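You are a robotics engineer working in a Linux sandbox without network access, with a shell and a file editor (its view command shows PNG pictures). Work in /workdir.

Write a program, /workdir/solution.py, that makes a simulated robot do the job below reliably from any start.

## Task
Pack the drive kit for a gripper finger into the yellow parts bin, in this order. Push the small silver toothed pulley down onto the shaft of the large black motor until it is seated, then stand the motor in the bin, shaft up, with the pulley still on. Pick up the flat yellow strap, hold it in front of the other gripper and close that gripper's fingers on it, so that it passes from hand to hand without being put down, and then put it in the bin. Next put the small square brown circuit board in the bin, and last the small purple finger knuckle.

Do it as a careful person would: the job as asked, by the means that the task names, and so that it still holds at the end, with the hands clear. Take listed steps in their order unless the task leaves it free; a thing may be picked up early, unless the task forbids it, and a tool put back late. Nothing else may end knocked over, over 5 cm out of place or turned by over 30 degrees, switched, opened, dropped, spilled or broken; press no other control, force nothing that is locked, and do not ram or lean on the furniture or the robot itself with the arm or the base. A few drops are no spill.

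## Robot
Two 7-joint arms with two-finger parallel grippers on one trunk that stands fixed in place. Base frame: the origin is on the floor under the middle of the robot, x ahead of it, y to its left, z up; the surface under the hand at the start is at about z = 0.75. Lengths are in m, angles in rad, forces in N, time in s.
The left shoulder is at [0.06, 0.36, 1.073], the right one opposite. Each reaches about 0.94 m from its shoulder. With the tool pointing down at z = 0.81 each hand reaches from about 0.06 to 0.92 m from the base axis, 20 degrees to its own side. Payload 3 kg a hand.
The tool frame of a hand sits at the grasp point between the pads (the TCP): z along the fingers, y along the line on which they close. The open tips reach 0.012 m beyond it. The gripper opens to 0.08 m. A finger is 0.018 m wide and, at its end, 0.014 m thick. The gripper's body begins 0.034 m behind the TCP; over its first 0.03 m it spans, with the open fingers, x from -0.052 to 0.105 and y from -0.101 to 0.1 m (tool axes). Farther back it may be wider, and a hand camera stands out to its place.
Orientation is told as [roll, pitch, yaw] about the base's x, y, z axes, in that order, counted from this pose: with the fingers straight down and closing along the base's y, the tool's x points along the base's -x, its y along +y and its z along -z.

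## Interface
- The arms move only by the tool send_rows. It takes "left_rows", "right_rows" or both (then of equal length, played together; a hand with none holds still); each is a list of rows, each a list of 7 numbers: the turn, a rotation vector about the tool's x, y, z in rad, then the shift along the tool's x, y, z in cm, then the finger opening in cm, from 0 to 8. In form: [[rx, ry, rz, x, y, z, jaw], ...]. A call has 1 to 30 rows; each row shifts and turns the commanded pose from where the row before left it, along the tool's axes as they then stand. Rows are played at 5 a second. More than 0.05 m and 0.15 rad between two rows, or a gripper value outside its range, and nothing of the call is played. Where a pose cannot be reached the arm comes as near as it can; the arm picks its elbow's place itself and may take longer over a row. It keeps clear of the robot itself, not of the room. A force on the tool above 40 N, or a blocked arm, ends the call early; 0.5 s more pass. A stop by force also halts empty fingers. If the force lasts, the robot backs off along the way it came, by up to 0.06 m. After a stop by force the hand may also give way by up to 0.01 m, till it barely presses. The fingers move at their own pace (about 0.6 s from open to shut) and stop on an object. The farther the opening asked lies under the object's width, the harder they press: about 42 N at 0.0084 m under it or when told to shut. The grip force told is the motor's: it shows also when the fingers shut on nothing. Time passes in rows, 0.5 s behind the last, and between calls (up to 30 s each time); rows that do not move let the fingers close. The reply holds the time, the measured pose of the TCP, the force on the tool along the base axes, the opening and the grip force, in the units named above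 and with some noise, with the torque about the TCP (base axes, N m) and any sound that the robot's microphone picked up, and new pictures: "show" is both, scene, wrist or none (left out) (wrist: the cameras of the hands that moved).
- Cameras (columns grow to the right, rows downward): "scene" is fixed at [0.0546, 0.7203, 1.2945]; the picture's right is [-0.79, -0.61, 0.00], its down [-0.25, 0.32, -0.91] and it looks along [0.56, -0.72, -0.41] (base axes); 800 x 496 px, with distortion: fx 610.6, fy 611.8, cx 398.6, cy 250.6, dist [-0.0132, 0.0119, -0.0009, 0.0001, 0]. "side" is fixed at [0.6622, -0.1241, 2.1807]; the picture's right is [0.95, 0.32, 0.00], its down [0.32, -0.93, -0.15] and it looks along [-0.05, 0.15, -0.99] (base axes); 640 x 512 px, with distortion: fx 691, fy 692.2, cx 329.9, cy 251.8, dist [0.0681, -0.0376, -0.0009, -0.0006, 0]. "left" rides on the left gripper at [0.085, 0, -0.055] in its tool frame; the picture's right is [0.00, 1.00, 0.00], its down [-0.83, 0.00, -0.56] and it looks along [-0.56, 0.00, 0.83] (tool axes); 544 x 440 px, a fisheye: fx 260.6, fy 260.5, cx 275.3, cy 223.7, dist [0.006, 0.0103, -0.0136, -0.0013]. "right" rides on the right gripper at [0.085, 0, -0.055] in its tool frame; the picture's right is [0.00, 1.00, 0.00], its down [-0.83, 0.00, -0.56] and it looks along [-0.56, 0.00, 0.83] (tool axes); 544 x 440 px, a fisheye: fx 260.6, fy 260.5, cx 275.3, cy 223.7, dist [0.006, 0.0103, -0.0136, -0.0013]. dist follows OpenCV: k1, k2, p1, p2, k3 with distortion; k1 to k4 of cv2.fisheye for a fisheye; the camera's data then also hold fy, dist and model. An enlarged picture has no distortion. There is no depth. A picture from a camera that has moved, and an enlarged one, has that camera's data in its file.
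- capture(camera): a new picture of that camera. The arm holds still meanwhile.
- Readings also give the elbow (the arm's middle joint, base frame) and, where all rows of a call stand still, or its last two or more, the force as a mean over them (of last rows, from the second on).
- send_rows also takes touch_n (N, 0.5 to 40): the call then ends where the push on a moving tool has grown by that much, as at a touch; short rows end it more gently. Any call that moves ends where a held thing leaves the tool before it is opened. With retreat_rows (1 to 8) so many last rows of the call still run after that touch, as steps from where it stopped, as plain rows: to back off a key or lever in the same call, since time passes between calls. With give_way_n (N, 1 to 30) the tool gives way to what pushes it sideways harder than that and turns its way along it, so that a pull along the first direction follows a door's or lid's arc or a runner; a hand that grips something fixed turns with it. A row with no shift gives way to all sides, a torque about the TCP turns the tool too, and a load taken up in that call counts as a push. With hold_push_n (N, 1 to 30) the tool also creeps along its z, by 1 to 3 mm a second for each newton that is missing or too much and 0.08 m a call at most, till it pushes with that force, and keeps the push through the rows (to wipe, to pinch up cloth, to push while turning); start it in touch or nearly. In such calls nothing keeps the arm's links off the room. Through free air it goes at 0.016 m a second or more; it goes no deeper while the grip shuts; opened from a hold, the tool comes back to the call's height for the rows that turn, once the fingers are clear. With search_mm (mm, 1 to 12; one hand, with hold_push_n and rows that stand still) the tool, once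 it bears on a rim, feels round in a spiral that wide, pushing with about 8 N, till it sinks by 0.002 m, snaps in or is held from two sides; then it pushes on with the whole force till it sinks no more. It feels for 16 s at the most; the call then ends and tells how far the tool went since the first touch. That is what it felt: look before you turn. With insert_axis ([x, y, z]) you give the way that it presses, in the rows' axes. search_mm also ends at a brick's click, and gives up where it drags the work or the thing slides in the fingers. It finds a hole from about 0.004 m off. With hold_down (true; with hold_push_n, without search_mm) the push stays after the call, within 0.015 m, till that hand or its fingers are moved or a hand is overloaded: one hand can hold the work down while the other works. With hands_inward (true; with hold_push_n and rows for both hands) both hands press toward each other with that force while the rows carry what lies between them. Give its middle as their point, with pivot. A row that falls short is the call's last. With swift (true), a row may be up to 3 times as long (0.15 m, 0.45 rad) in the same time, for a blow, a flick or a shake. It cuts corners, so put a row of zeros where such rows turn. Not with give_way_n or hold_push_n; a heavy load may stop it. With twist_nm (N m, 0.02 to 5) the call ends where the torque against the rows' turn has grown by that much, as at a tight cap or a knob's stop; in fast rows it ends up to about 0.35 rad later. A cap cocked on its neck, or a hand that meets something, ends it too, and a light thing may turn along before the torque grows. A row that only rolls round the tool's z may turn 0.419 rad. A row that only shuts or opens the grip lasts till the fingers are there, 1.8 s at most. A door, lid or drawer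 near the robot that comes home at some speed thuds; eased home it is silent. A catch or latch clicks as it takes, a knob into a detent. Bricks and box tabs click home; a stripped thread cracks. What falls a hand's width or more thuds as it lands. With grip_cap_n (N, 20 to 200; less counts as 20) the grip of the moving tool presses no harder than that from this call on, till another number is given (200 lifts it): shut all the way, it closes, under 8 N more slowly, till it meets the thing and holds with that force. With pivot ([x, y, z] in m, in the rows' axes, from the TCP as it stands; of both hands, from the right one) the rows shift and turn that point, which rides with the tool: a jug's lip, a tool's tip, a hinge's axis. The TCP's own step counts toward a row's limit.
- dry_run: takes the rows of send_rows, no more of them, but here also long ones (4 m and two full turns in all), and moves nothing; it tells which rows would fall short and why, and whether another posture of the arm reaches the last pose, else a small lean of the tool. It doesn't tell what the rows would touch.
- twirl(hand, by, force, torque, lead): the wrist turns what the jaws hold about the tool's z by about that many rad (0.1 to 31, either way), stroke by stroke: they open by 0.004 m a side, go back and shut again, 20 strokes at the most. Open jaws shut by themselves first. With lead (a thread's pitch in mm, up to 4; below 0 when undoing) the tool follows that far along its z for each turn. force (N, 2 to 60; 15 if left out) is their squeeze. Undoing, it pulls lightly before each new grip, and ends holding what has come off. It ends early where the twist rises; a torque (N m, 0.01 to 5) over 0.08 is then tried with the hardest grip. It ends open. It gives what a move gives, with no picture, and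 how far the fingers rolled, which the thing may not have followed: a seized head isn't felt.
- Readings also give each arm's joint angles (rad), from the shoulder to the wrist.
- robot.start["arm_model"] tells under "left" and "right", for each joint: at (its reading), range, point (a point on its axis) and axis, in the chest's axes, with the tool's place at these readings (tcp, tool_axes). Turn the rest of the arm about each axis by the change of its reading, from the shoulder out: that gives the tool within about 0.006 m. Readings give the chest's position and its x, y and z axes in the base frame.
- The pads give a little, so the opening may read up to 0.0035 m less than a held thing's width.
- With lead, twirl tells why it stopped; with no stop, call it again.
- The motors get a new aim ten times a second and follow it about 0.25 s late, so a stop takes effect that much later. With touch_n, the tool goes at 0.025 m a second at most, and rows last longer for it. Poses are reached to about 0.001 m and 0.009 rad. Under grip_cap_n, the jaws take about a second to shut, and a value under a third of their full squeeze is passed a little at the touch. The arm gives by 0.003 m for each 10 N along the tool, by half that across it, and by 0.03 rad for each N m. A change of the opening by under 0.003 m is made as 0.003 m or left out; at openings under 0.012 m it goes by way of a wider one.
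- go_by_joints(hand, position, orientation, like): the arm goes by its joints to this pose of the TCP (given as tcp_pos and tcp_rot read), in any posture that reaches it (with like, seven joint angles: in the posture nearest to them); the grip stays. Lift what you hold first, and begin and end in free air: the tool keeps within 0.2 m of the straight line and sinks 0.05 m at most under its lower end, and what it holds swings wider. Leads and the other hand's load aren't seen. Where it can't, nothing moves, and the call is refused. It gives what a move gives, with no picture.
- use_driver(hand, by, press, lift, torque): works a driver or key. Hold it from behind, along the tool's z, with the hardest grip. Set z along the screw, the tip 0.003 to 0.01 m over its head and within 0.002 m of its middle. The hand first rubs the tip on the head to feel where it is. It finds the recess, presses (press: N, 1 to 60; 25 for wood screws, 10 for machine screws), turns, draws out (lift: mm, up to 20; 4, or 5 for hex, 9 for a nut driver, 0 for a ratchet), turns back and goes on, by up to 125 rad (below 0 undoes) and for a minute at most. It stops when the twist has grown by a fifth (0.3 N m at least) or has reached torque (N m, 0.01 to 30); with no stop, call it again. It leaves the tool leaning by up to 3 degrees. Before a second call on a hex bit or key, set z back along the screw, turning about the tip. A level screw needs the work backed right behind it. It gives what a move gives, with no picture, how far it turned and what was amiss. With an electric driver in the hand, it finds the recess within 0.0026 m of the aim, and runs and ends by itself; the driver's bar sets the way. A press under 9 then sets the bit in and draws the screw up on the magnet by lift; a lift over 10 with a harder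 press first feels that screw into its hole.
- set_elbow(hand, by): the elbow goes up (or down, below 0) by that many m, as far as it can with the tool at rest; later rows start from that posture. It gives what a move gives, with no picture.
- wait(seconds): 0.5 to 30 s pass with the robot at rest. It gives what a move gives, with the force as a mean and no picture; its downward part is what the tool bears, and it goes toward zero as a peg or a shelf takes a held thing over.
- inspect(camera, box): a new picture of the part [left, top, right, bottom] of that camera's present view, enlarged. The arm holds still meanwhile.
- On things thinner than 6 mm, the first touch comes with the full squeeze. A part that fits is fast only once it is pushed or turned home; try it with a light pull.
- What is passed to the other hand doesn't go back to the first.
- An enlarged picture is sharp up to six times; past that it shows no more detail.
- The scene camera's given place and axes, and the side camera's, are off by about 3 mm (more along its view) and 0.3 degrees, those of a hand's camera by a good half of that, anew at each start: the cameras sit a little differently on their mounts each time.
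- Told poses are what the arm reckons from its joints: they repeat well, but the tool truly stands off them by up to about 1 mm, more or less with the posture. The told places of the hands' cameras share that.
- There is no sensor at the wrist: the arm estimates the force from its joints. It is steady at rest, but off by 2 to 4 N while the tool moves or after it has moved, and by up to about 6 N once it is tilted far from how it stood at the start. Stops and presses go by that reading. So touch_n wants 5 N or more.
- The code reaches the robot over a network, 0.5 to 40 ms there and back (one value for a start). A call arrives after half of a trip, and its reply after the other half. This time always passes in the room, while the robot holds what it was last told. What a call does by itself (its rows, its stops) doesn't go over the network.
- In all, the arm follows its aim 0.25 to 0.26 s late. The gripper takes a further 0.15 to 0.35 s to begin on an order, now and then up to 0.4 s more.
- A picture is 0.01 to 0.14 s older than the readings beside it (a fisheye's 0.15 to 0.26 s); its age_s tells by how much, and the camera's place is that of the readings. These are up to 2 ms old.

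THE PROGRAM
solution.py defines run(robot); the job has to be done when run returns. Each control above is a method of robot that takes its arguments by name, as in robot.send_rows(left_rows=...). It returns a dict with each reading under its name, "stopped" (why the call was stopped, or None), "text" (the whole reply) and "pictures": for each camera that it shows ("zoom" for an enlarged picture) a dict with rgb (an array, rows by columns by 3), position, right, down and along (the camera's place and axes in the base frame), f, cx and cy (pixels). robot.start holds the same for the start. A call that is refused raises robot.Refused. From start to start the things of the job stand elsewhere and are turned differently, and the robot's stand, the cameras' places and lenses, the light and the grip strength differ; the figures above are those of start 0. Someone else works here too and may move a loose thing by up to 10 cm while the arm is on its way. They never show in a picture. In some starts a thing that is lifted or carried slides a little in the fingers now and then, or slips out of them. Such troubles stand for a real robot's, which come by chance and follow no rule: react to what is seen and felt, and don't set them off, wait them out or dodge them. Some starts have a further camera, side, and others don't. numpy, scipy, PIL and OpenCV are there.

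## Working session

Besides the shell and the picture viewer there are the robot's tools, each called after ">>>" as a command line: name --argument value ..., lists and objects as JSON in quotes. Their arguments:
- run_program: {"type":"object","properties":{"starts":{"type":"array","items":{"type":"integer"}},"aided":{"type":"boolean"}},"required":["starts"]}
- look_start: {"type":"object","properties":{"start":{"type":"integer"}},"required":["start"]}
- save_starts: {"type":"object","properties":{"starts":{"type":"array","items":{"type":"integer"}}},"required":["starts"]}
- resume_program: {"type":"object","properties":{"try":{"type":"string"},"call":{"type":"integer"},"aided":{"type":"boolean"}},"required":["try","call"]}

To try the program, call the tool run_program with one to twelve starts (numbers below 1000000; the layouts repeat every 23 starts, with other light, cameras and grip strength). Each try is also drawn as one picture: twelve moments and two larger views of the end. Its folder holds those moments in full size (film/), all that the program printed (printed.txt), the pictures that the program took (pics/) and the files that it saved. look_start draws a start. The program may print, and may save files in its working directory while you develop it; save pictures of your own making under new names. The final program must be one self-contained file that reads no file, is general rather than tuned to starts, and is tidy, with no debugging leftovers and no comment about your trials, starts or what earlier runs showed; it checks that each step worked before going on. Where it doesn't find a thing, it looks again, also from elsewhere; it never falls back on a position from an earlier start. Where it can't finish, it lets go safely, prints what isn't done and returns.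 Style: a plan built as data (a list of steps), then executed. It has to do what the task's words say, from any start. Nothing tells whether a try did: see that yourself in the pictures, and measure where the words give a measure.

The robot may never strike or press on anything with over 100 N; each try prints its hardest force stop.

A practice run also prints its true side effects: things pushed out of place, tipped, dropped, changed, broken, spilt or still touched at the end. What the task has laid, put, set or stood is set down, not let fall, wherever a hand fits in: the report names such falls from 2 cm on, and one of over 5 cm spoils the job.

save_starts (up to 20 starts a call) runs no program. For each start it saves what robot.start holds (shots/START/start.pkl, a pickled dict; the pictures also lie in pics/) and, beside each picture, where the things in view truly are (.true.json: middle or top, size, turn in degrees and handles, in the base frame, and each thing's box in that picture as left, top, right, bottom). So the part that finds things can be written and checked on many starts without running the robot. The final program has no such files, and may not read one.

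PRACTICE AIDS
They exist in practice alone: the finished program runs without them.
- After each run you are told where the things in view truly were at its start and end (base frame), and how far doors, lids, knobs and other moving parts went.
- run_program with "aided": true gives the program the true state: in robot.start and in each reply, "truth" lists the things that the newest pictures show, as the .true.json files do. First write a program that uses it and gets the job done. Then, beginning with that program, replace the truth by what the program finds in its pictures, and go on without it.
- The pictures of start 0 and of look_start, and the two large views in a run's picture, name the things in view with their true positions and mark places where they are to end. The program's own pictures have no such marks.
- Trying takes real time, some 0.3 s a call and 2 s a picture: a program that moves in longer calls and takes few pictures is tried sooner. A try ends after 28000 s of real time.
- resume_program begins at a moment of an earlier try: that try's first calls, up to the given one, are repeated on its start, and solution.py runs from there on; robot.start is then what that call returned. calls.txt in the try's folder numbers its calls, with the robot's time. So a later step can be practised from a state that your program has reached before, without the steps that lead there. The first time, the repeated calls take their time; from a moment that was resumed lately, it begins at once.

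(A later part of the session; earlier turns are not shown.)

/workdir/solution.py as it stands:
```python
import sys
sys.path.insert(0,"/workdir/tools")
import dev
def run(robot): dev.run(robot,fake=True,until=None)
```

```bash
cd /workdir; ls; cat build.sh; wc src/*.py tools/*.py
```

```text
__pycache__
build.sh
pics
prog.py
runs
shots
solution.py
src
start0
tools
v
#!/bin/sh
# usage: build.sh fake|dev|final
cd /workdir; cat src/a_base.py src/b_view.py src/c_room.py src/d_job.py > prog.py
case $1 in
 final) cp prog.py solution.py;;
 fake|dev) printf 'import sys\nsys.path.insert(0,"/workdir/tools")\nimport dev\ndef run(robot): dev.run(robot,fake=%s,until=%s)\n' $([ $1 = fake ] && echo True || echo False) ${2:-None} > solution.py;;
esac
  267  1585 12257 src/a_base.py
  194  1280 10263 src/b_view.py
  247  1587 13135 src/c_room.py
  374  1904 18061 src/d_job.py
   17    60   871 tools/a1.py
   15    52   769 tools/a2.py
   23    86  2084 tools/a3.py
   19    61  1215 tools/a4.py
   29    92  1864 tools/c1.py
   38    97  2466 tools/c2.py
   76   317  4936 tools/dev.py
   25    50  1155 tools/e1.py
   75   222  4508 tools/explib.py
   44   124  2893 tools/fit.py
   13    45   789 tools/fit2.py
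   16    75   736 tools/ld.py
   83   310  5038 tools/mock.py
   16    45   719 tools/mont.py
   22    84  1303 tools/summ.py
   35   120  1957 tools/t1.py
   21    87  1265 tools/t2.py
   18    62   830 tools/t3.py
   18    74  1224 tools/t4.py
 1685  8419 90338 total
```

```bash
cd /workdir; cat src/a_base.py src/b_view.py
```

```text
"""Pack the drive kit for a gripper finger into the yellow parts bin.

The hand cameras first survey the bench, which gives a map of the obstacles and
the places of the parts. The steps of PLAN then run one after another. Each
looks again just before it acts, checks its result and is repeated if need be.

Frames are 4 x 4 matrices. A thing's own frame lies in the middle of its foot,
with z up and x along its length. Units are m, rad and N.
"""
import itertools

import cv2
import numpy as np
from scipy import ndimage, optimize
from scipy.spatial.transform import Rotation

PLAN = [
    ("survey the bench", "survey", ()),
    ("seat the pulley on the motor's shaft", "seat_pulley", ()),
    ("stand the motor in the bin", "pack", ("motor",)),
    ("pass the strap from hand to hand", "hand_over", ("strap",)),
    ("put the strap in the bin", "pack", ("strap",)),
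    ("put the circuit board in the bin", "pack", ("board",)),
    ("put the knuckle in the bin", "pack", ("knuckle",)),
]
ATTEMPTS = 6

TABLE = 0.75
SIZE = {
    "bin": (0.147, 0.232, 0.125),
    "motor": (0.057, 0.057, 0.051),
    "pulley": (0.0177, 0.0177, 0.016),
    "strap": (0.094, 0.018, 0.004),
    "board": (0.034, 0.040, 0.004),
    "knuckle": (0.032, 0.014, 0.012),
}
BIN_FLOOR = 0.004
BIN_FRONT = 0.072      # height of the low wall, at the bin's -y end
BOSS_RADIUS = 0.01325  # the bright disc round the motor's shaft
BOSS_TOP = 0.0525
SHAFT_TOP = 0.069

# The room that each thing takes, as boxes (low corner, high corner).
BOXES = {name: [((-x / 2, -y / 2, 0), (x / 2, y / 2, z))] for name, (x, y, z) in SIZE.items()}
BOXES["motor"].append(((-0.009, -0.009, 0), (0.009, 0.009, SHAFT_TOP)))
BOXES["bin"] = [
    ((-0.075, -0.117, 0), (-0.070, 0.117, 0.125)),
    ((0.070, -0.117, 0), (0.075, 0.117, 0.125)),
    ((-0.075, 0.112, 0), (0.075, 0.117, 0.125)),
    ((-0.075, 0.102, 0.108), (0.075, 0.117, 0.125)),
    ((-0.075, -0.117, 0), (0.075, -0.111, BIN_FRONT)),
    ((-0.075, -0.117, 0), (-0.061, -0.111, 0.125)),
    ((0.061, -0.117, 0), (0.075, -0.111, 0.125)),
]

FINGERTIP = 0.012  # how far the tips reach beyond the TCP
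OPEN = 0.08
HOVER = 0.10       # height over a grasp from which the hand looks and descends
ROOMY = 0.025      # clearance wanted in free travel
TIGHT = 0.005      # least clearance accepted close to things

# Survey poses (x, |y|, z, yaw, pitch; in degrees), mirrored for the two hands.
SURVEY = [(0.36, 0.20, 1.28, 0, 0), (0.45, 0.60, 1.28, 0, 0), (0.64, 0.42, 1.28, 45, 0), (0.78, 0.40, 1.28, 170, 20),
          (0.76, 0.17, 1.28, 180, 20), (0.66, 0.18, 1.26, 100, 0), (0.50, 0.20, 1.30, 90, 0), (0.56, 0.17, 1.22, 0, 0)]
PARK = (0.34, 0.46, 1.12)


class Trouble(Exception):
    """A step did not go as it should and has to be taken up again."""


# ---------------------------------------------------------------- geometry

FINGERS_DOWN = np.diag([-1.0, 1.0, -1.0, 1.0])


def frame(x=0.0, y=0.0, z=0.0, yaw=0.0, pitch=0.0, roll=0.0):
    result = np.eye(4)
    result[:3, :3] = Rotation.from_euler("xyz", (roll, pitch, yaw)).as_matrix()
    result[:3, 3] = x, y, z
    return result


def tool(*place, **turn):
    """A tool frame. At yaw 0 its camera is on the -x side; pitch raises the camera."""
    return frame(*place, **turn) @ FINGERS_DOWN


def raised(pose, height):
    return frame(z=height) @ pose


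def inverse(pose):
    return np.linalg.inv(pose)


def carry(pose, points):
    """Points given in a frame, as they lie in that frame's parent."""
    return np.asarray(points) @ pose[:3, :3].T + pose[:3, 3]


def yaw_of(pose):
    return np.arctan2(pose[1, 0], pose[0, 0])


def grid(*axes):
    return np.stack(np.meshgrid(*axes, indexing="ij"), -1)


def prism(outline, y_range, spacing=0.008):
    """Points on the surface of a quadrilateral in (x, z) that is drawn out along y."""
    a, b, c, d = np.array(outline, float)
    lengths = np.linalg.norm([b - a, c - d], axis=1).max(), np.linalg.norm(d - a), np.ptp(y_range)
    share = grid(*[np.linspace(0, 1, int(np.ceil(n / spacing)) + 1) for n in lengths]).reshape(-1, 3)
    u, v, w = share[((share == 0) | (share == 1)).any(1)].T[..., None]
    xz = (1 - v) * (a + u * (b - a)) + v * (d + u * (c - d))
    return np.column_stack([xz[:, 0], y_range[0] + w * (y_range[1] - y_range[0]), xz[:, 1]])


def block(low, high):
    return prism([(low[0], low[2]), (high[0], low[2]), (high[0], high[2]), (low[0], high[2])], (low[1], high[1]))


def box_distance(points, low, high):
    outside = np.maximum(np.subtract(low, points), np.subtract(points, high))
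    return np.linalg.norm(np.maximum(outside, 0), axis=-1)


SURFACE = {name: np.vstack([block(*box) for box in boxes]) for name, boxes in BOXES.items()}

GRIPPER = np.vstack([
    prism([(-0.020, -0.034), (0.020, -0.034), (0.032, -0.100), (-0.032, -0.100)], (-0.104, 0.104)),  # body
    block((-0.054, -0.018, -0.095), (-0.025, 0.018, -0.047)),                                        # its box
    prism([(0.099, -0.048), (0.114, -0.070), (0.092, -0.085), (0.076, -0.063)], (-0.014, 0.014)),    # camera
    prism([(0.028, -0.093), (0.088, -0.068), (0.088, -0.079), (0.028, -0.104)], (-0.005, 0.005)),    # its stalk
    block((-0.014, -0.104, -0.127), (0.014, 0.104, -0.100)),                                         # connector
    block((-0.044, -0.092, -0.155), (0.044, 0.092, -0.108)),                                         # flange
    block((-0.042, -0.042, -0.260), (0.042, 0.042, -0.160)),                                         # last joint
])


def hand_points(opening, load=None):
    """The surface of a hand in its tool frame, with the load (name, frame) that it holds."""
    finger = np.vstack([block((-0.009, 0, -0.010), (0.009, 0.014, FINGERTIP)),
                        block((-0.0105, 0, -0.034), (0.0105, 0.026, -0.015))]) + (0, opening / 2, 0)
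    held = [carry(load[1], SURFACE[load[0]])] if load else []
    return np.vstack([GRIPPER, finger, finger * (1, -1, 1), *held])


# ---------------------------------------------------------------- the arms

class Arm:
    """One arm: its last readings, what it holds, and a model of its joints."""

    def __init__(self, name, start):
        model = start["arm_model"][name]
        chest = np.eye(4)
        chest[:3, :3], chest[:3, 3] = np.transpose(start["chest axes"]), start["chest position"]
        self.name = name
        self.side = 1 if name == "left" else -1
        self.zero, self.range = np.array(model["at"]), np.array(model["range"])
        self.points = carry(chest, model["point"])
        self.axes = np.array(model["axis"]) @ chest[:3, :3].T
        self.axes /= np.linalg.norm(self.axes, axis=1, keepdims=True)
        self.note(start)
        self.zero_pose = self.pose
        self.jaw = OPEN
        self.load = None

    def note(self, reply):
        """Take over the readings that a reply holds for this arm."""
        if f"{self.name}_tcp_pos" in reply:
            self.pose = tool(*reply[f"{self.name}_tcp_pos"], *reply[f"{self.name}_tcp_rot"][::-1])
            self.joints = np.array(reply[f"{self.name}_joint angles"])
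            self.width = reply[f"{self.name}_grip_width"]
            self.force = np.array(reply[f"{self.name}_force"])

    def surface(self):
        return hand_points(max(self.jaw, self.width), self.load)

    def azimuth(self, position):
        return np.arctan2(position[..., 1] - self.points[0, 1], position[..., 0] - self.points[0, 0])

    def coordinates(self, poses):
        """Poses as (x, y, z, tilt about x, tilt about y, spin), the spin within the wrist's range."""
        turn = (poses @ FINGERS_DOWN)[..., :3, :3]
        axis = np.cross((0, 0, 1), turn[..., 2])
        angle = np.arccos(np.clip(turn[..., 2, 2], -1, 1))
        tilt = axis / np.sinc(angle / np.pi)[..., None]
        rest = Rotation.from_rotvec(-tilt).as_matrix() @ turn
        middle = self.azimuth(poses[..., :3, 3]) + self.side * self.range[6].mean()
        spin = middle + (np.arctan2(rest[..., 1, 0], rest[..., 0, 0]) - middle + np.pi) % (2 * np.pi) - np.pi
        return np.concatenate([poses[..., :3, 3], tilt[..., :2], spin[..., None]], -1)

    def path(self, stops, stride=0.035):
        """The poses, a row apart, that lead through these coordinates, resting a row at each."""
        steps, last = [], self.coordinates(self.pose)
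        for stop in stops:
            way = stop - last
            count = max(np.linalg.norm(way[:3]) / stride, (np.linalg.norm(way[3:5]) + abs(way[5])) / 0.12)
            if count > 0.01:
                steps += [*np.linspace(last, stop, int(np.ceil(count)) + 1)[1:], stop]
            last = stop
        steps = np.array(steps or [last])
        poses = np.tile(np.eye(4), (len(steps), 1, 1))
        tilt = Rotation.from_rotvec(np.pad(steps[:, 3:5], ((0, 0), (0, 1))))
        poses[:, :3, :3] = (tilt * Rotation.from_rotvec(np.outer(steps[:, 5], (0, 0, 1)))).as_matrix()
        poses[:, :3, 3] = steps[:, :3]
        return poses @ FINGERS_DOWN

    def forward(self, joints):
        """For rows of joint angles: a point on each joint's axis, the axes, and the tool frame."""
        motion = np.tile(np.eye(4), (len(joints), 1, 1))
        points, axes = [], []
        for point, axis, angle in zip(self.points, self.axes, (joints - self.zero).T):
            points.append(motion[:, :3, :3] @ point + motion[:, :3, 3])
            axes.append(motion[:, :3, :3] @ axis)
            cross = np.cross(np.eye(3), axis)
            step = np.tile(np.eye(4), (len(joints), 1, 1))
            step[:, :3, :3] += np.sin(angle)[:, None, None] * cross + (1 - np.cos(angle))[:, None, None] * cross @ cross
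            step[:, :3, 3] = point - step[:, :3, :3] @ point
            motion = motion @ step
        return np.stack(points, 1), np.stack(axes, 1), motion @ self.zero_pose

    def solve(self, joints, goals, rounds):
        """Move rows of joint angles toward their goals; also tells which have arrived."""
        for remaining in range(rounds, -1, -1):
            points, axes, poses = self.forward(joints)
            turn = Rotation.from_matrix(goals[:, :3, :3] @ poses[:, :3, :3].transpose(0, 2, 1)).as_rotvec()
            error = np.hstack([goals[:, :3, 3] - poses[:, :3, 3], 0.3 * turn])
            if not remaining:
                return joints, np.linalg.norm(error, axis=1) < 0.002
            effect = np.concatenate([np.cross(axes, poses[:, None, :3, 3] - points), 0.3 * axes], 2)
            step = (effect @ np.linalg.solve(effect.transpose(0, 2, 1) @ effect + 1e-4 * np.eye(6), error[..., None]))[..., 0]
            step /= np.maximum(1, np.abs(step).max(1, keepdims=True) / 0.4)
            joints = np.clip(joints + step, self.range[:, 0] + 0.05, self.range[:, 1] - 0.05)

    def postures(self, goals):
        """Elbow-up joint angles for these poses, and their strain: 0 if easy, infinite if out of reach."""
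        goals = np.array(goals)
        place = self.coordinates(goals)
        joints = np.tile((0, 0.3, 0, 1.9, 0, 0.9, 0.0), (len(goals), 1))
        joints[:, 0] = -self.side * self.azimuth(place)
        joints[:, 6] = joints[:, 0] + self.side * place[:, 5]
        joints, arrived = self.solve(joints, goals, 12)
        slack = np.minimum(joints - self.range[:, 0], self.range[:, 1] - joints).min(1)
        strain = np.maximum(0, 1 - slack / 0.5) + np.maximum(0, 1.1 - joints[:, 3]) * 2
        return joints, np.where(arrived & (slack > 0.12) & (joints[:, 3] > 0.6), strain, np.inf)

    def track(self, path):
        """The joint angles along a path from where the arm is, or None if it cannot follow."""
        joints, result = self.joints[None], []
        for pose in path:
            joints, arrived = self.solve(joints, pose[None], 3)
            if not arrived[0]:
                return None
            result.append(joints[0])
        return np.array(result)

    def forearm(self, joints):
        """Middles of balls, 0.06 m in radius, that cover the forearm and the wrist."""
        points, axes, _ = self.forward(joints)
        elbow, wrist, across = points[:, 3], points[:, 5], axes[:, 5]
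        line = [wrist + share * (elbow - wrist) for share in (0, 0.15, 0.3, 0.5, 0.7)]
        return np.stack(line + [p + s * 0.035 * across for p in line[:3] for s in (-1, 1)], 1)


# ---------------------------------------------------------------- pictures

FINGER_ROW = 285  # in a hand camera's whole picture, the fingers hide what is below this row


def ramp(value, zero, one):
    return np.clip((value - zero) / (one - zero), 0, 1)


class View:
    """A hand camera's picture, whole or enlarged, with its colours taken relative to the bench's."""

    def __init__(self, picture, tint=None):
        self.position = np.array(picture["position"])
        self.axes = np.array([picture["right"], picture["down"], picture["along"]])
        self.f = picture["f"]
        self.scale = np.array([picture["f"], picture.get("fy", picture["f"])])
        self.centre = np.array([picture["cx"], picture["cy"]])
        self.fisheye = picture["dist"] if picture.get("model") == "fisheye" else None
        self.size = np.array(picture["rgb"].shape[1::-1])
        self.limit = self.size - 1 if self.fisheye is None else np.array([self.size[0] - 1, FINGER_ROW])
        red, green, blue = np.log(cv2.GaussianBlur(picture["rgb"].astype(np.float32), (0, 0), 0.7) + 4).transpose(2, 0, 1)
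        if tint is None:
            pixels = self.project(grid(np.arange(0.45, 0.85, 0.01), np.arange(-0.4, 0.4, 0.01), [TABLE]))
            u, v = pixels[self.shows(pixels)].astype(int).T
            tint = np.median((red - green)[v, u]), np.median((blue - green)[v, u])
        self.tint = tint
        self.known = {}
        self.red, self.blue = red - green - tint[0], blue - green - tint[1]
        bench = (abs(self.red) < 0.05) & (abs(self.blue) < 0.12)
        self.light = green - np.median(green[bench] if bench.mean() > 0.05 else green)

    def project(self, points):
        x, y, z = np.moveaxis((points - self.position) @ self.axes.T, -1, 0)
        if self.fisheye is None:
            spread = 1 / np.maximum(z, 1e-4)
        else:
            radius = np.maximum(np.hypot(x, y), 1e-9)
            angle = np.arctan2(radius, z)
            spread = np.polyval([*self.fisheye[::-1], 1], np.minimum(angle, 1.3) ** 2) * angle / radius
        return self.centre + self.scale * np.stack([x * spread, y * spread], -1)

    def shows(self, pixels):
        """Whether these pixels lie in the picture, clear of the fingers."""
        return ((pixels >= 0) & (pixels <= self.limit)).all(-1)

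    def read(self, image, points):
        """The values of an image of this view where it shows these points; 0 outside it."""
        return sample(image, self.project(points))

    def looks(self, kind):
        """How much each pixel has this kind of look, from 0 to 1 (but for "bright" and "dark")."""
            self.known[kind] = LOOKS[kind](self.red, self.blue, self.light).astype(np.float32)
        return self.known[kind]


LOOKS = {
    "bench": lambda red, blue, light: ramp(abs(red), 0.11, 0.05) * ramp(abs(blue), 0.32, 0.18) * ramp(light, -0.9, -0.6),
    "shaded bench": lambda red, blue, light: ramp(abs(red), 0.15, 0.07) * ramp(abs(blue), 0.45, 0.25) * ramp(light, -1.3, -0.9),
    "yellow": lambda red, blue, light: ramp(blue, -0.15, -0.5) * ramp(abs(red), 0.25, 0.15) * ramp(light, -1.7, -1.2),
    "brown": lambda red, blue, light: ramp(red, 0.035, 0.095) * ramp(blue, 0.25, 0.1) * ramp(blue, -0.6, -0.4),
    "purple": lambda red, blue, light: ramp(blue, 0.1, 0.45) * ramp(red + 0.2 * blue, -0.1, 0.0),
    "grey": lambda red, blue, light: ramp(red, -0.05, -0.19) * ramp(blue, -0.05, 0.1),
    "silver": lambda red, blue, light: ramp(red, -0.05, -0.19) * ramp(blue, -0.05, 0.1) * ramp(light, -1.0, -0.6),
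    "bright": lambda red, blue, light: light / 0.6,
    "dark": lambda red, blue, light: -light / 0.6,
}


def sample(image, pixels):
    """An image's values at these pixels; 0 outside it."""
    return ndimage.map_coordinates(image, np.moveaxis(pixels[..., ::-1], -1, 0), order=1)


def bench_extent(views):
    """The near and far corners (x, y) of the bench's top."""
    spots = grid(np.arange(0.1, 1.4, 0.01), np.arange(-1.2, 1.2, 0.01), [TABLE])[:, :, 0]
    votes = sum(view.read(view.looks("bench"), spots) for view in views) > len(views) / 4
    labels, _ = ndimage.label(ndimage.binary_opening(votes, np.ones((5, 5))))
    top = spots[labels == np.bincount(labels[labels > 0]).argmax()][:, :2]
    return top.min(0) + 0.01, top.max(0) - 0.01


# ---------------------------------------------------------------- finding things

def circle(radius, z, x=0.0):
    angles = np.arange(32) * np.pi / 16
    return np.column_stack([x + radius * np.cos(angles), radius * np.sin(angles), np.full(32, z)])


def corners(name):
    x, y, z = SIZE[name]
    return grid((-x / 2, x / 2), (-y / 2, y / 2), (0, z)).reshape(-1, 3)


MOTOR_PLATE = np.array([(sx * a, sy * b, SIZE["motor"][2]) for sx in (-1, 1) for sy in (-1, 1)
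                        for a, b in ((0.0285, 0.021), (0.021, 0.0285))])

# The outlines by which a thing is measured: points whose hull shows in a picture, and the look inside it.
OUTLINES = {
    "bin": [(corners("bin"), "yellow")],
    "motor": [(MOTOR_PLATE, "grey"), (circle(BOSS_RADIUS, BOSS_TOP), "bright")],
    "pulley": [(circle(0.0086, SIZE["pulley"][2]), "silver"), (circle(0.0041, SIZE["pulley"][2]), "dark")],
    "strap": [(corners("strap"), "yellow")],
    "board": [(corners("board"), "brown")],
    "knuckle": [(np.vstack([circle(0.007, z, x) for x in (-0.009, 0.009) for z in (0, 0.012)]), "purple")],
}
SYMMETRY = {"bin": 2, "motor": 4, "pulley": 36, "strap": 2, "board": 2, "knuckle": 2}


def spot(name, views, low, high, floor=TABLE):
    """Candidates for a thing between two corners (x, y), best first, as (score, frame).

    The views are laid over each other as seen from straight above, at the height of the thing's
    top; a candidate is where its shape has its colour within and bare bench round about.
    """
    points, kind = OUTLINES[name][0]
    cell = 0.004 if name == "bin" else 0.002
    height = BIN_FRONT - 0.01 if name == "bin" else points[:, 2].max()
    spots = grid(np.arange(low[0], high[0], cell), np.arange(low[1], high[1], cell), [floor + height])[:, :, 0]
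    pixels = [view.project(spots) for view in views]
    count = np.maximum(sum(view.shows(px) for view, px in zip(views, pixels)), min(3, len(views)))
    own, around = [(sum(sample(view.looks(look), px) * view.shows(px) for view, px in zip(views, pixels)) / count)
                   .astype(np.float32) for look in (kind, "shaded bench")]
    if name == "bin":
        own = ramp(own, 0.65, 0.9)  # its tall walls overlap only where it truly stands
    half = int(np.linalg.norm(points[:, :2], axis=1).max() / cell) + 9
    yaws = np.arange(0, 2 * np.pi / SYMMETRY[name] - 1e-6, np.pi / 18)
    scores = []
    for yaw in yaws:
        shape = np.zeros((2 * half + 1, 2 * half + 1), np.uint8)
        hull = cv2.convexHull((carry(frame(yaw=yaw), points)[:, 1::-1] / cell + half).round().astype(np.int32))
        outside = ndimage.distance_transform_edt(cv2.fillConvexPoly(shape, hull, 1) == 0)
        ring = (outside > 2) & (outside < 7)
        inner, ring_own, ring_bare = [cv2.filter2D(image, -1, mask / np.float32(mask.sum()), borderType=cv2.BORDER_CONSTANT)
                                      for image, mask in ((own, shape), (own, ring), (around, ring))]
        scores.append((inner - ring_own) * (0.3 + 0.7 * ring_bare))
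    best = np.max(scores, 0)
    peaks = np.argwhere((best == ndimage.maximum_filter(best, half)) & (best > 0.08))
    found = [(best[i, j], frame(*spots[i, j, :2], floor, yaws[np.argmax(np.array(scores)[:, i, j])])) for i, j in peaks]
    return sorted(found, key=lambda candidate: -candidate[0])[:4]


def contrast(view, points, kind, band):
    """How clearly a view shows the hull of these points as an edge, judged over a band that wide."""
    hull = cv2.convexHull(view.project(points).astype(np.float32))[:, 0].astype(float)
    sides = np.roll(hull, -1, 0) - hull
    lengths = np.linalg.norm(sides, axis=1) + 1e-9
    along = (np.arange(96) + 0.5) / 96 * lengths.sum()
    side = np.searchsorted(np.cumsum(lengths), along)
    direction = sides[side] / lengths[side, None]
    edge = hull[side] + direction * (along - (np.cumsum(lengths) - lengths)[side])[:, None]
    reach = max(1.5, band * view.f / np.linalg.norm(points.mean(0) - view.position))
    outward = direction[:, ::-1] * (1, -1) * reach * np.array([0.2, 0.6, 1.0])[:, None, None]
    step = (sample(view.looks(kind), edge - outward) - sample(view.looks(kind), edge + outward)).mean(0)
    shown = view.shows(edge - outward[-1]) & view.shows(edge + outward[-1])
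    return np.clip(step, -1, 1) * shown, shown


def match(name, views, pose, band):
    """How well the views show the thing's outlines at this pose, from 0 to 1."""
    parts = [contrast(view, carry(pose, points), kind, band) for view in views for points, kind in OUTLINES[name]]
    steps, shown = np.sum(parts, (0, 2))
    return steps / max(shown, 48 * len(OUTLINES[name]))


def refine(name, views, placed, bands=(0.004, 0.0012)):
    """Adjust the three numbers of placed(a, b, angle) till the outlines fit. Gives (match, frame)."""
    unit = np.array([1, 1, 1 / max(SIZE[name][:2]) * 2])
    best = np.zeros(3)
    for band in bands:
        result = optimize.minimize(lambda v: -match(name, views, placed(*v * unit), band), best, method="Nelder-Mead",
                                   options={"initial_simplex": best + band * np.vstack([np.zeros(3), np.eye(3)]),
                                            "xatol": band / 20, "fatol": 1e-3})
        best = result.x
    return -result.fun, placed(*best * unit)


def refine_standing(name, views, guess, **options):
    return refine(name, views, lambda x, y, yaw: guess @ frame(x, y, yaw=yaw), **options)


def face_bin(views, pose):
    """Turn a bin's frame so that -y is its open end, where the views see past the low wall."""
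    gap = grid(np.linspace(-0.045, 0.045, 7), [-0.114], np.linspace(BIN_FRONT + 0.02, 0.115, 3)).reshape(-1, 3)

    def openness(candidate):
        pixels = [view.project(carry(candidate, gap)) for view in views]
        return sum((view.shows(px) * (1 - sample(view.looks("yellow"), px))).sum() for view, px in zip(views, pixels))

    return max(pose, pose @ frame(yaw=np.pi), key=openness)
```

```bash
cd /workdir; cat src/c_room.py
```

```text
# ---------------------------------------------------------------- the room

class Room:
    """Where the known things are, and how far it is to everything else on the bench."""

    CELL = 0.008
    CORNER = np.array([0.25, -0.85, TABLE + CELL / 2])
    CELLS = (100, 205, 58)

    def __init__(self):
        self.things = {}
        self.gap = np.ones(self.CELLS, np.float32)

    def map_obstacles(self, views):
        """Carve away all space through which bare bench is seen; what remains is in the way."""
        points = (np.indices(self.CELLS).reshape(3, -1).T * self.CELL + self.CORNER).astype(np.float32)
        rim = TABLE + SIZE["bin"][2] + self.CELL
        for view in views:
            bench = view.looks("bench") > 0.5
            depth = np.where(points[:, 2] > rim,
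                             view.read(ndimage.distance_transform_edt(bench | (view.looks("yellow") > 0.5)), points),
                             view.read(ndimage.distance_transform_edt(bench), points))
            reach = 0.5 * self.CELL * view.f / np.linalg.norm(points - view.position, axis=1)
            points = points[depth <= np.maximum(reach, 1.5)]

        for name, pose in self.things.items():
            x, y, _ = SIZE[name]
            top = SIZE[name][2] + min(x, y, 0.04)
            distance = box_distance(carry(inverse(pose), points), (-x / 2, -y / 2, 0), (x / 2, y / 2, top))
            points = points[distance > (0.018 if name in ("bin", "motor") else 0.008)]

        # What is left is real if it hides bench from several views, and stands on it or hides it from many.
        near, far = bench_extent(views)
        witnesses = np.zeros(self.CELLS, int)
        cells = tuple(((points - self.CORNER) / self.CELL).round().astype(int).T)
        for view in views:
            offset = points - view.position
            behind = view.position[:2] + offset[:, :2] * (TABLE - view.position[2]) / np.minimum(offset[:, 2:], -1e-3)
            witnesses[cells] += ((behind > near) & (behind < far)).all(1) & view.shows(view.project(points))
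        sure = witnesses >= 7
        sure[:, :, 0] = witnesses[:, :, 0] >= 3
        solid = ndimage.binary_propagation(sure, np.ones((3, 3, 3)), witnesses >= 3)
        self.gap = (ndimage.distance_transform_edt(~solid) - 0.5).astype(np.float32) * self.CELL

    def distance(self, points, ignore=()):
        """How far each of these points is from the nearest obstacle, the table aside."""
        flat = points.reshape(-1, 3)
        result = ndimage.map_coordinates(self.gap, ((flat - self.CORNER) / self.CELL).T, order=1, mode="nearest")
        for name, pose in self.things.items():
            if name not in ignore:
                close = np.linalg.norm(flat - pose[:3, 3], axis=1) < np.linalg.norm(SIZE[name]) + 0.06
                local = carry(inverse(pose), flat[close])
                nearest = np.min([box_distance(local, *box) for box in BOXES[name]], 0)
                result[close] = np.minimum(result[close], nearest)
        return result.reshape(points.shape[:-1])

    def clearance(self, poses, surface, ignore=()):
        """The clearance of a hand's surface at each of these poses."""
        return self.distance(np.array([carry(pose, surface) for pose in poses]), ignore).min(1)

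    def arm_clearance(self, arm, joints):
        return self.distance(arm.forearm(joints)).min(1) - 0.06

    def route(self, arm, goal):
        """A short path to the goal that keeps clear of everything."""
        start, end = arm.coordinates(arm.pose), arm.coordinates(goal)
        surface = arm.surface()[::3]
        detours = [(x, y) for x in (0.42, 0.52, 0.62) for y in np.linspace(start[1], end[1], 3)]
        detours += [(x + dx, y + dy) for x, y in (start[:2], end[:2])
                    for dx, dy in ((-0.12, 0), (-0.09, 0.09), (-0.09, -0.09), (0, 0.12), (0, -0.12))]
        options = [[end]]
        for height in max(start[2], end[2]) + np.array([0, 0.04, 0.08, 0.14, 0.22, 0.30]):
            up, over = np.r_[start[:2], height, start[3:]], np.r_[end[:2], height, end[3:]]
            options.append([up, over, end])
            for spot in detours:
                turn = [np.r_[spot, height, start[3:]], np.r_[spot, height, end[3:]]]
                options.append([up, *turn, over, end])
                options.append([np.r_[spot, start[2:]], *turn, np.r_[spot, end[2:]], end])
        options.sort(key=lambda stops: np.linalg.norm(np.diff([start, *stops], axis=0)[:, :3], axis=1).sum()
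                     + 0.02 * len(stops))
        at_start, at_end = self.clearance([arm.pose, goal], surface)
        best, best_margin = None, -ROOMY + TIGHT
        for stops in options:
            path = arm.path(stops)
            wanted = np.minimum(at_start + 0.1 * np.linalg.norm(path[:, :3, 3] - start[:3], axis=1),
                                at_end + 0.1 * np.linalg.norm(path[:, :3, 3] - end[:3], axis=1)) - 0.004
            wanted = np.clip(wanted, min(TIGHT, at_start, at_end), ROOMY)
            clear = self.clearance(path, surface)
            margin = (clear - wanted).min()
            if margin <= best_margin or clear.min() < min(TIGHT, at_start, at_end) - 0.002:
                continue
            joints = arm.track(path)
            if joints is None:
                continue
            links = self.arm_clearance(arm, joints)
            margin = min(margin, links.min() - min(0.01, links[0] - 0.004, links[-1] - 0.004))
            if margin >= 0:
                return path
            if margin > best_margin:
                best, best_margin = path, margin
        if best is None:
            raise Trouble(f"the {arm.name} hand has no clear way")
        return best

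    def bin_relief(self, cells, margin):
        """Over these spots of the bin's frame, the height of what lies within the margin."""
        relief = np.full(cells.shape[:-1], BIN_FLOOR)
        for name in ("bin", "motor"):
            if name in self.things:
                place = inverse(self.things["bin"]) @ self.things[name]
                local = carry(inverse(place), cells)[..., :2]
                for low, high in BOXES[name]:
                    under = box_distance(local, low[:2], high[:2]) < margin
                    relief[under] = np.maximum(relief[under], place[2, 3] + high[2] + 0.003)
        return relief

    def in_bin(self, pose):
        x, y, _ = np.abs(carry(inverse(self.things["bin"]), pose[:3, 3]))
        return x < SIZE["bin"][0] / 2 and y < SIZE["bin"][1] / 2


# ---------------------------------------------------------------- choosing grasps and places

class Grip:
    """A way to hold a thing: the tool's frame in the thing's, and the width between the pads."""

    def __init__(self, name, yaw, width, height, shift=0.0, pitch=0.0, cost=0.0):
        self.name, self.width = name, width
        self.opening = min(OPEN, width + 0.018)
        self.cost = cost + (1 if name == "motor" else 6) * abs(pitch)
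        height += FINGERTIP * np.cos(pitch) + 0.009 * abs(np.sin(pitch))
        self.pose = frame(yaw=yaw) @ tool(-shift, 0, height, pitch=pitch)
        self.style = (width, height, shift, pitch)

    @property
    def load(self):
        return self.name, inverse(self.pose)


def grips(name):
    """The ways to take a thing off the table. With a shift, the thing juts out away from the camera."""
    length, width, _ = SIZE[name]
    halves, quarters = (0, np.pi), np.arange(4) * np.pi / 2
    pitches = np.radians([0, 12, -12, 24])
    if name == "pulley":
        return [Grip(name, yaw, width, height, pitch=pitch, cost=cost) for yaw in np.arange(24) * np.pi / 12
                for pitch in pitches[:3] for height, cost in ((0.005, 0), (0.008, 0.5))]
    if name == "motor":
        return [Grip(name, yaw, width, 0.035, shift, pitch, cost) for yaw in quarters
                for pitch in np.radians([0, 8, 16, -15]) for shift, cost in ((0, 0), (0.01, 0.5))]
    if name == "strap":
        return [Grip(name, yaw, width, 0, shift, pitch, cost) for yaw in halves for pitch in pitches
                for shift, cost in ((0, 0), (0.018, 0.1), (-0.018, 0.1), (0.034, 0.3), (-0.034, 0.3))]
    if name == "board":
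        return [Grip(name, yaw, (width, length)[turn % 2], 0, shift, pitch, cost) for turn, yaw in enumerate(quarters)
                for pitch in pitches for shift, cost in ((0.007, 0), (0, 0.3))]
    return [Grip(name, yaw, width, 0.003, pitch=pitch) for yaw in halves for pitch in pitches]


def approach_cost(room, arm, poses, surfaces, ignore, hover=HOVER):
    """What it costs to come straight down to each of these poses; infinite where it cannot be done."""
    joints, cost = arm.postures(poses)
    cost = np.maximum(cost, arm.postures([raised(pose, hover) for pose in poses])[1])
    links = room.arm_clearance(arm, joints)
    for i in np.nonzero(np.isfinite(cost))[0]:
        way = [raised(poses[i], height) for height in np.linspace(0, hover, 6)]
        clear = min(room.clearance(way, surfaces[i], ignore).min(), links[i] + 0.01)
        cost[i] += 2 * max(0, 1 - clear / 0.02) ** 2 + 4 * max(0, 1 - clear / TIGHT) if clear > 0.002 else np.inf
    return cost


def grasp_costs(room, arm, choices, pose=None):
    """The cost of each grip on a thing, where it lies or at the pose given."""
    name = choices[0].name
    pose = room.things[name] if pose is None else pose
    cost = approach_cost(room, arm, [pose @ grip.pose for grip in choices],
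                         [hand_points(grip.opening) for grip in choices], (name,))
    return cost + [grip.cost for grip in choices]


def bin_hover(pose):
    """The pose straight above this one from which a hand goes down into the bin."""
    return raised(pose, TABLE + SIZE["bin"][2] + 0.08 - pose[2, 3])


def bin_place(room, arm, load, opening):
    """The best tool pose for letting go in the bin, as (cost, pose), or (inf, None).

    The hand's width only fits along the bin, with the camera hanging outside a side wall. The motor
    is set down upright; for small things the hand leans so as to bring them down to the floor.
    """
    name, held = load
    surface = hand_points(opening)
    surface = surface[surface[:, 2] > -0.135]
    thing = carry(held, SURFACE[name])
    if name == "motor":
        level = inverse(held)
        level[:3, 3] = 0
        leans = [(0.0, frame(yaw=-yaw_of(level @ FINGERS_DOWN)) @ level)]
    else:
        leans = [(abs(pitch) + roll, tool(pitch=pitch, roll=sign * roll)) for pitch in np.radians([0, 6, 12, 18, 24])
                 for roll in np.radians([0, 5, 10]) for sign in ((1, -1) if roll else (1,))]
    spots = grid(np.arange(-0.06, -0.005, 0.003), np.arange(-0.084, 0.085, 0.004), [0.0]).reshape(-1, 3)
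    cells = grid(np.arange(-0.2, 0.2, 0.001), np.arange(-0.22, 0.22, 0.001), [0.0])
    others = [carry(inverse(room.things["bin"]) @ pose, SURFACE[other])[::2, :2]
              for other, pose in room.things.items() if other not in ("bin", name) and room.in_bin(pose)]
    options = []
    for margin, penalty in ((0.009, 0.0), (0.007, 0.3), (0.005, 1.2)):
        relief = room.bin_relief(cells, margin)

        def lowest(points, places):
            index = ((places[:, None, :2] + points[:, :2] - cells[0, 0, 0, :2]) / 0.001).round().astype(int)
            return (relief[index[..., 0], index[..., 1], 0] - points[:, 2]).max(1)

        for side, (lean, turn) in itertools.product((0, np.pi), leans):
            turn = frame(yaw=side) @ turn
            places = carry(frame(yaw=side), spots)
            places = places[places[:, 1] < 0.002]
            body = carry(turn, thing)
            resting = BIN_FLOOR - body[:, 2].min()
            places = places[lowest(body, places) < resting + 0.001]
            if not len(places):
                continue
            falls = np.maximum(lowest(carry(turn, surface), places) - resting, 0)
            for place, fall in zip(places, falls):
                if fall > (0.0005 if name == "motor" else 0.04):
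                    continue
                cost = penalty + 0.5 * lean + 30 * fall + 200 * max(0, fall - 0.016)
                if name == "motor":
                    cost += 10 * (0.06 - abs(place[0]) - place[1])
                low, high = (body + place).min(0)[:2], (body + place).max(0)[:2]
                cost += 0.3 * sum(((other > low) & (other < high)).all(1).any() for other in others)
                options.append((cost, side, room.things["bin"] @ frame(*place[:2], resting + fall) @ turn))
    options.sort(key=lambda option: option[0])
    options = [option for side in (0, np.pi) for option in [o for o in options if o[1] == side][:400]]
    if not options:
        return np.inf, None
    costs = np.array([option[0] for option in options]) + arm.postures([option[2] for option in options])[1]
    whole = hand_points(opening, load)
    for i in np.argsort(costs)[:np.isfinite(costs).sum()][::2][:150]:
        pose = options[i][2]
        extra = approach_cost(room, arm, [pose], [whole], tuple(room.things), bin_hover(pose)[2, 3] - pose[2, 3])[0]
        if np.isfinite(extra):
            return options[i][0] + extra, pose
    return np.inf, None
```

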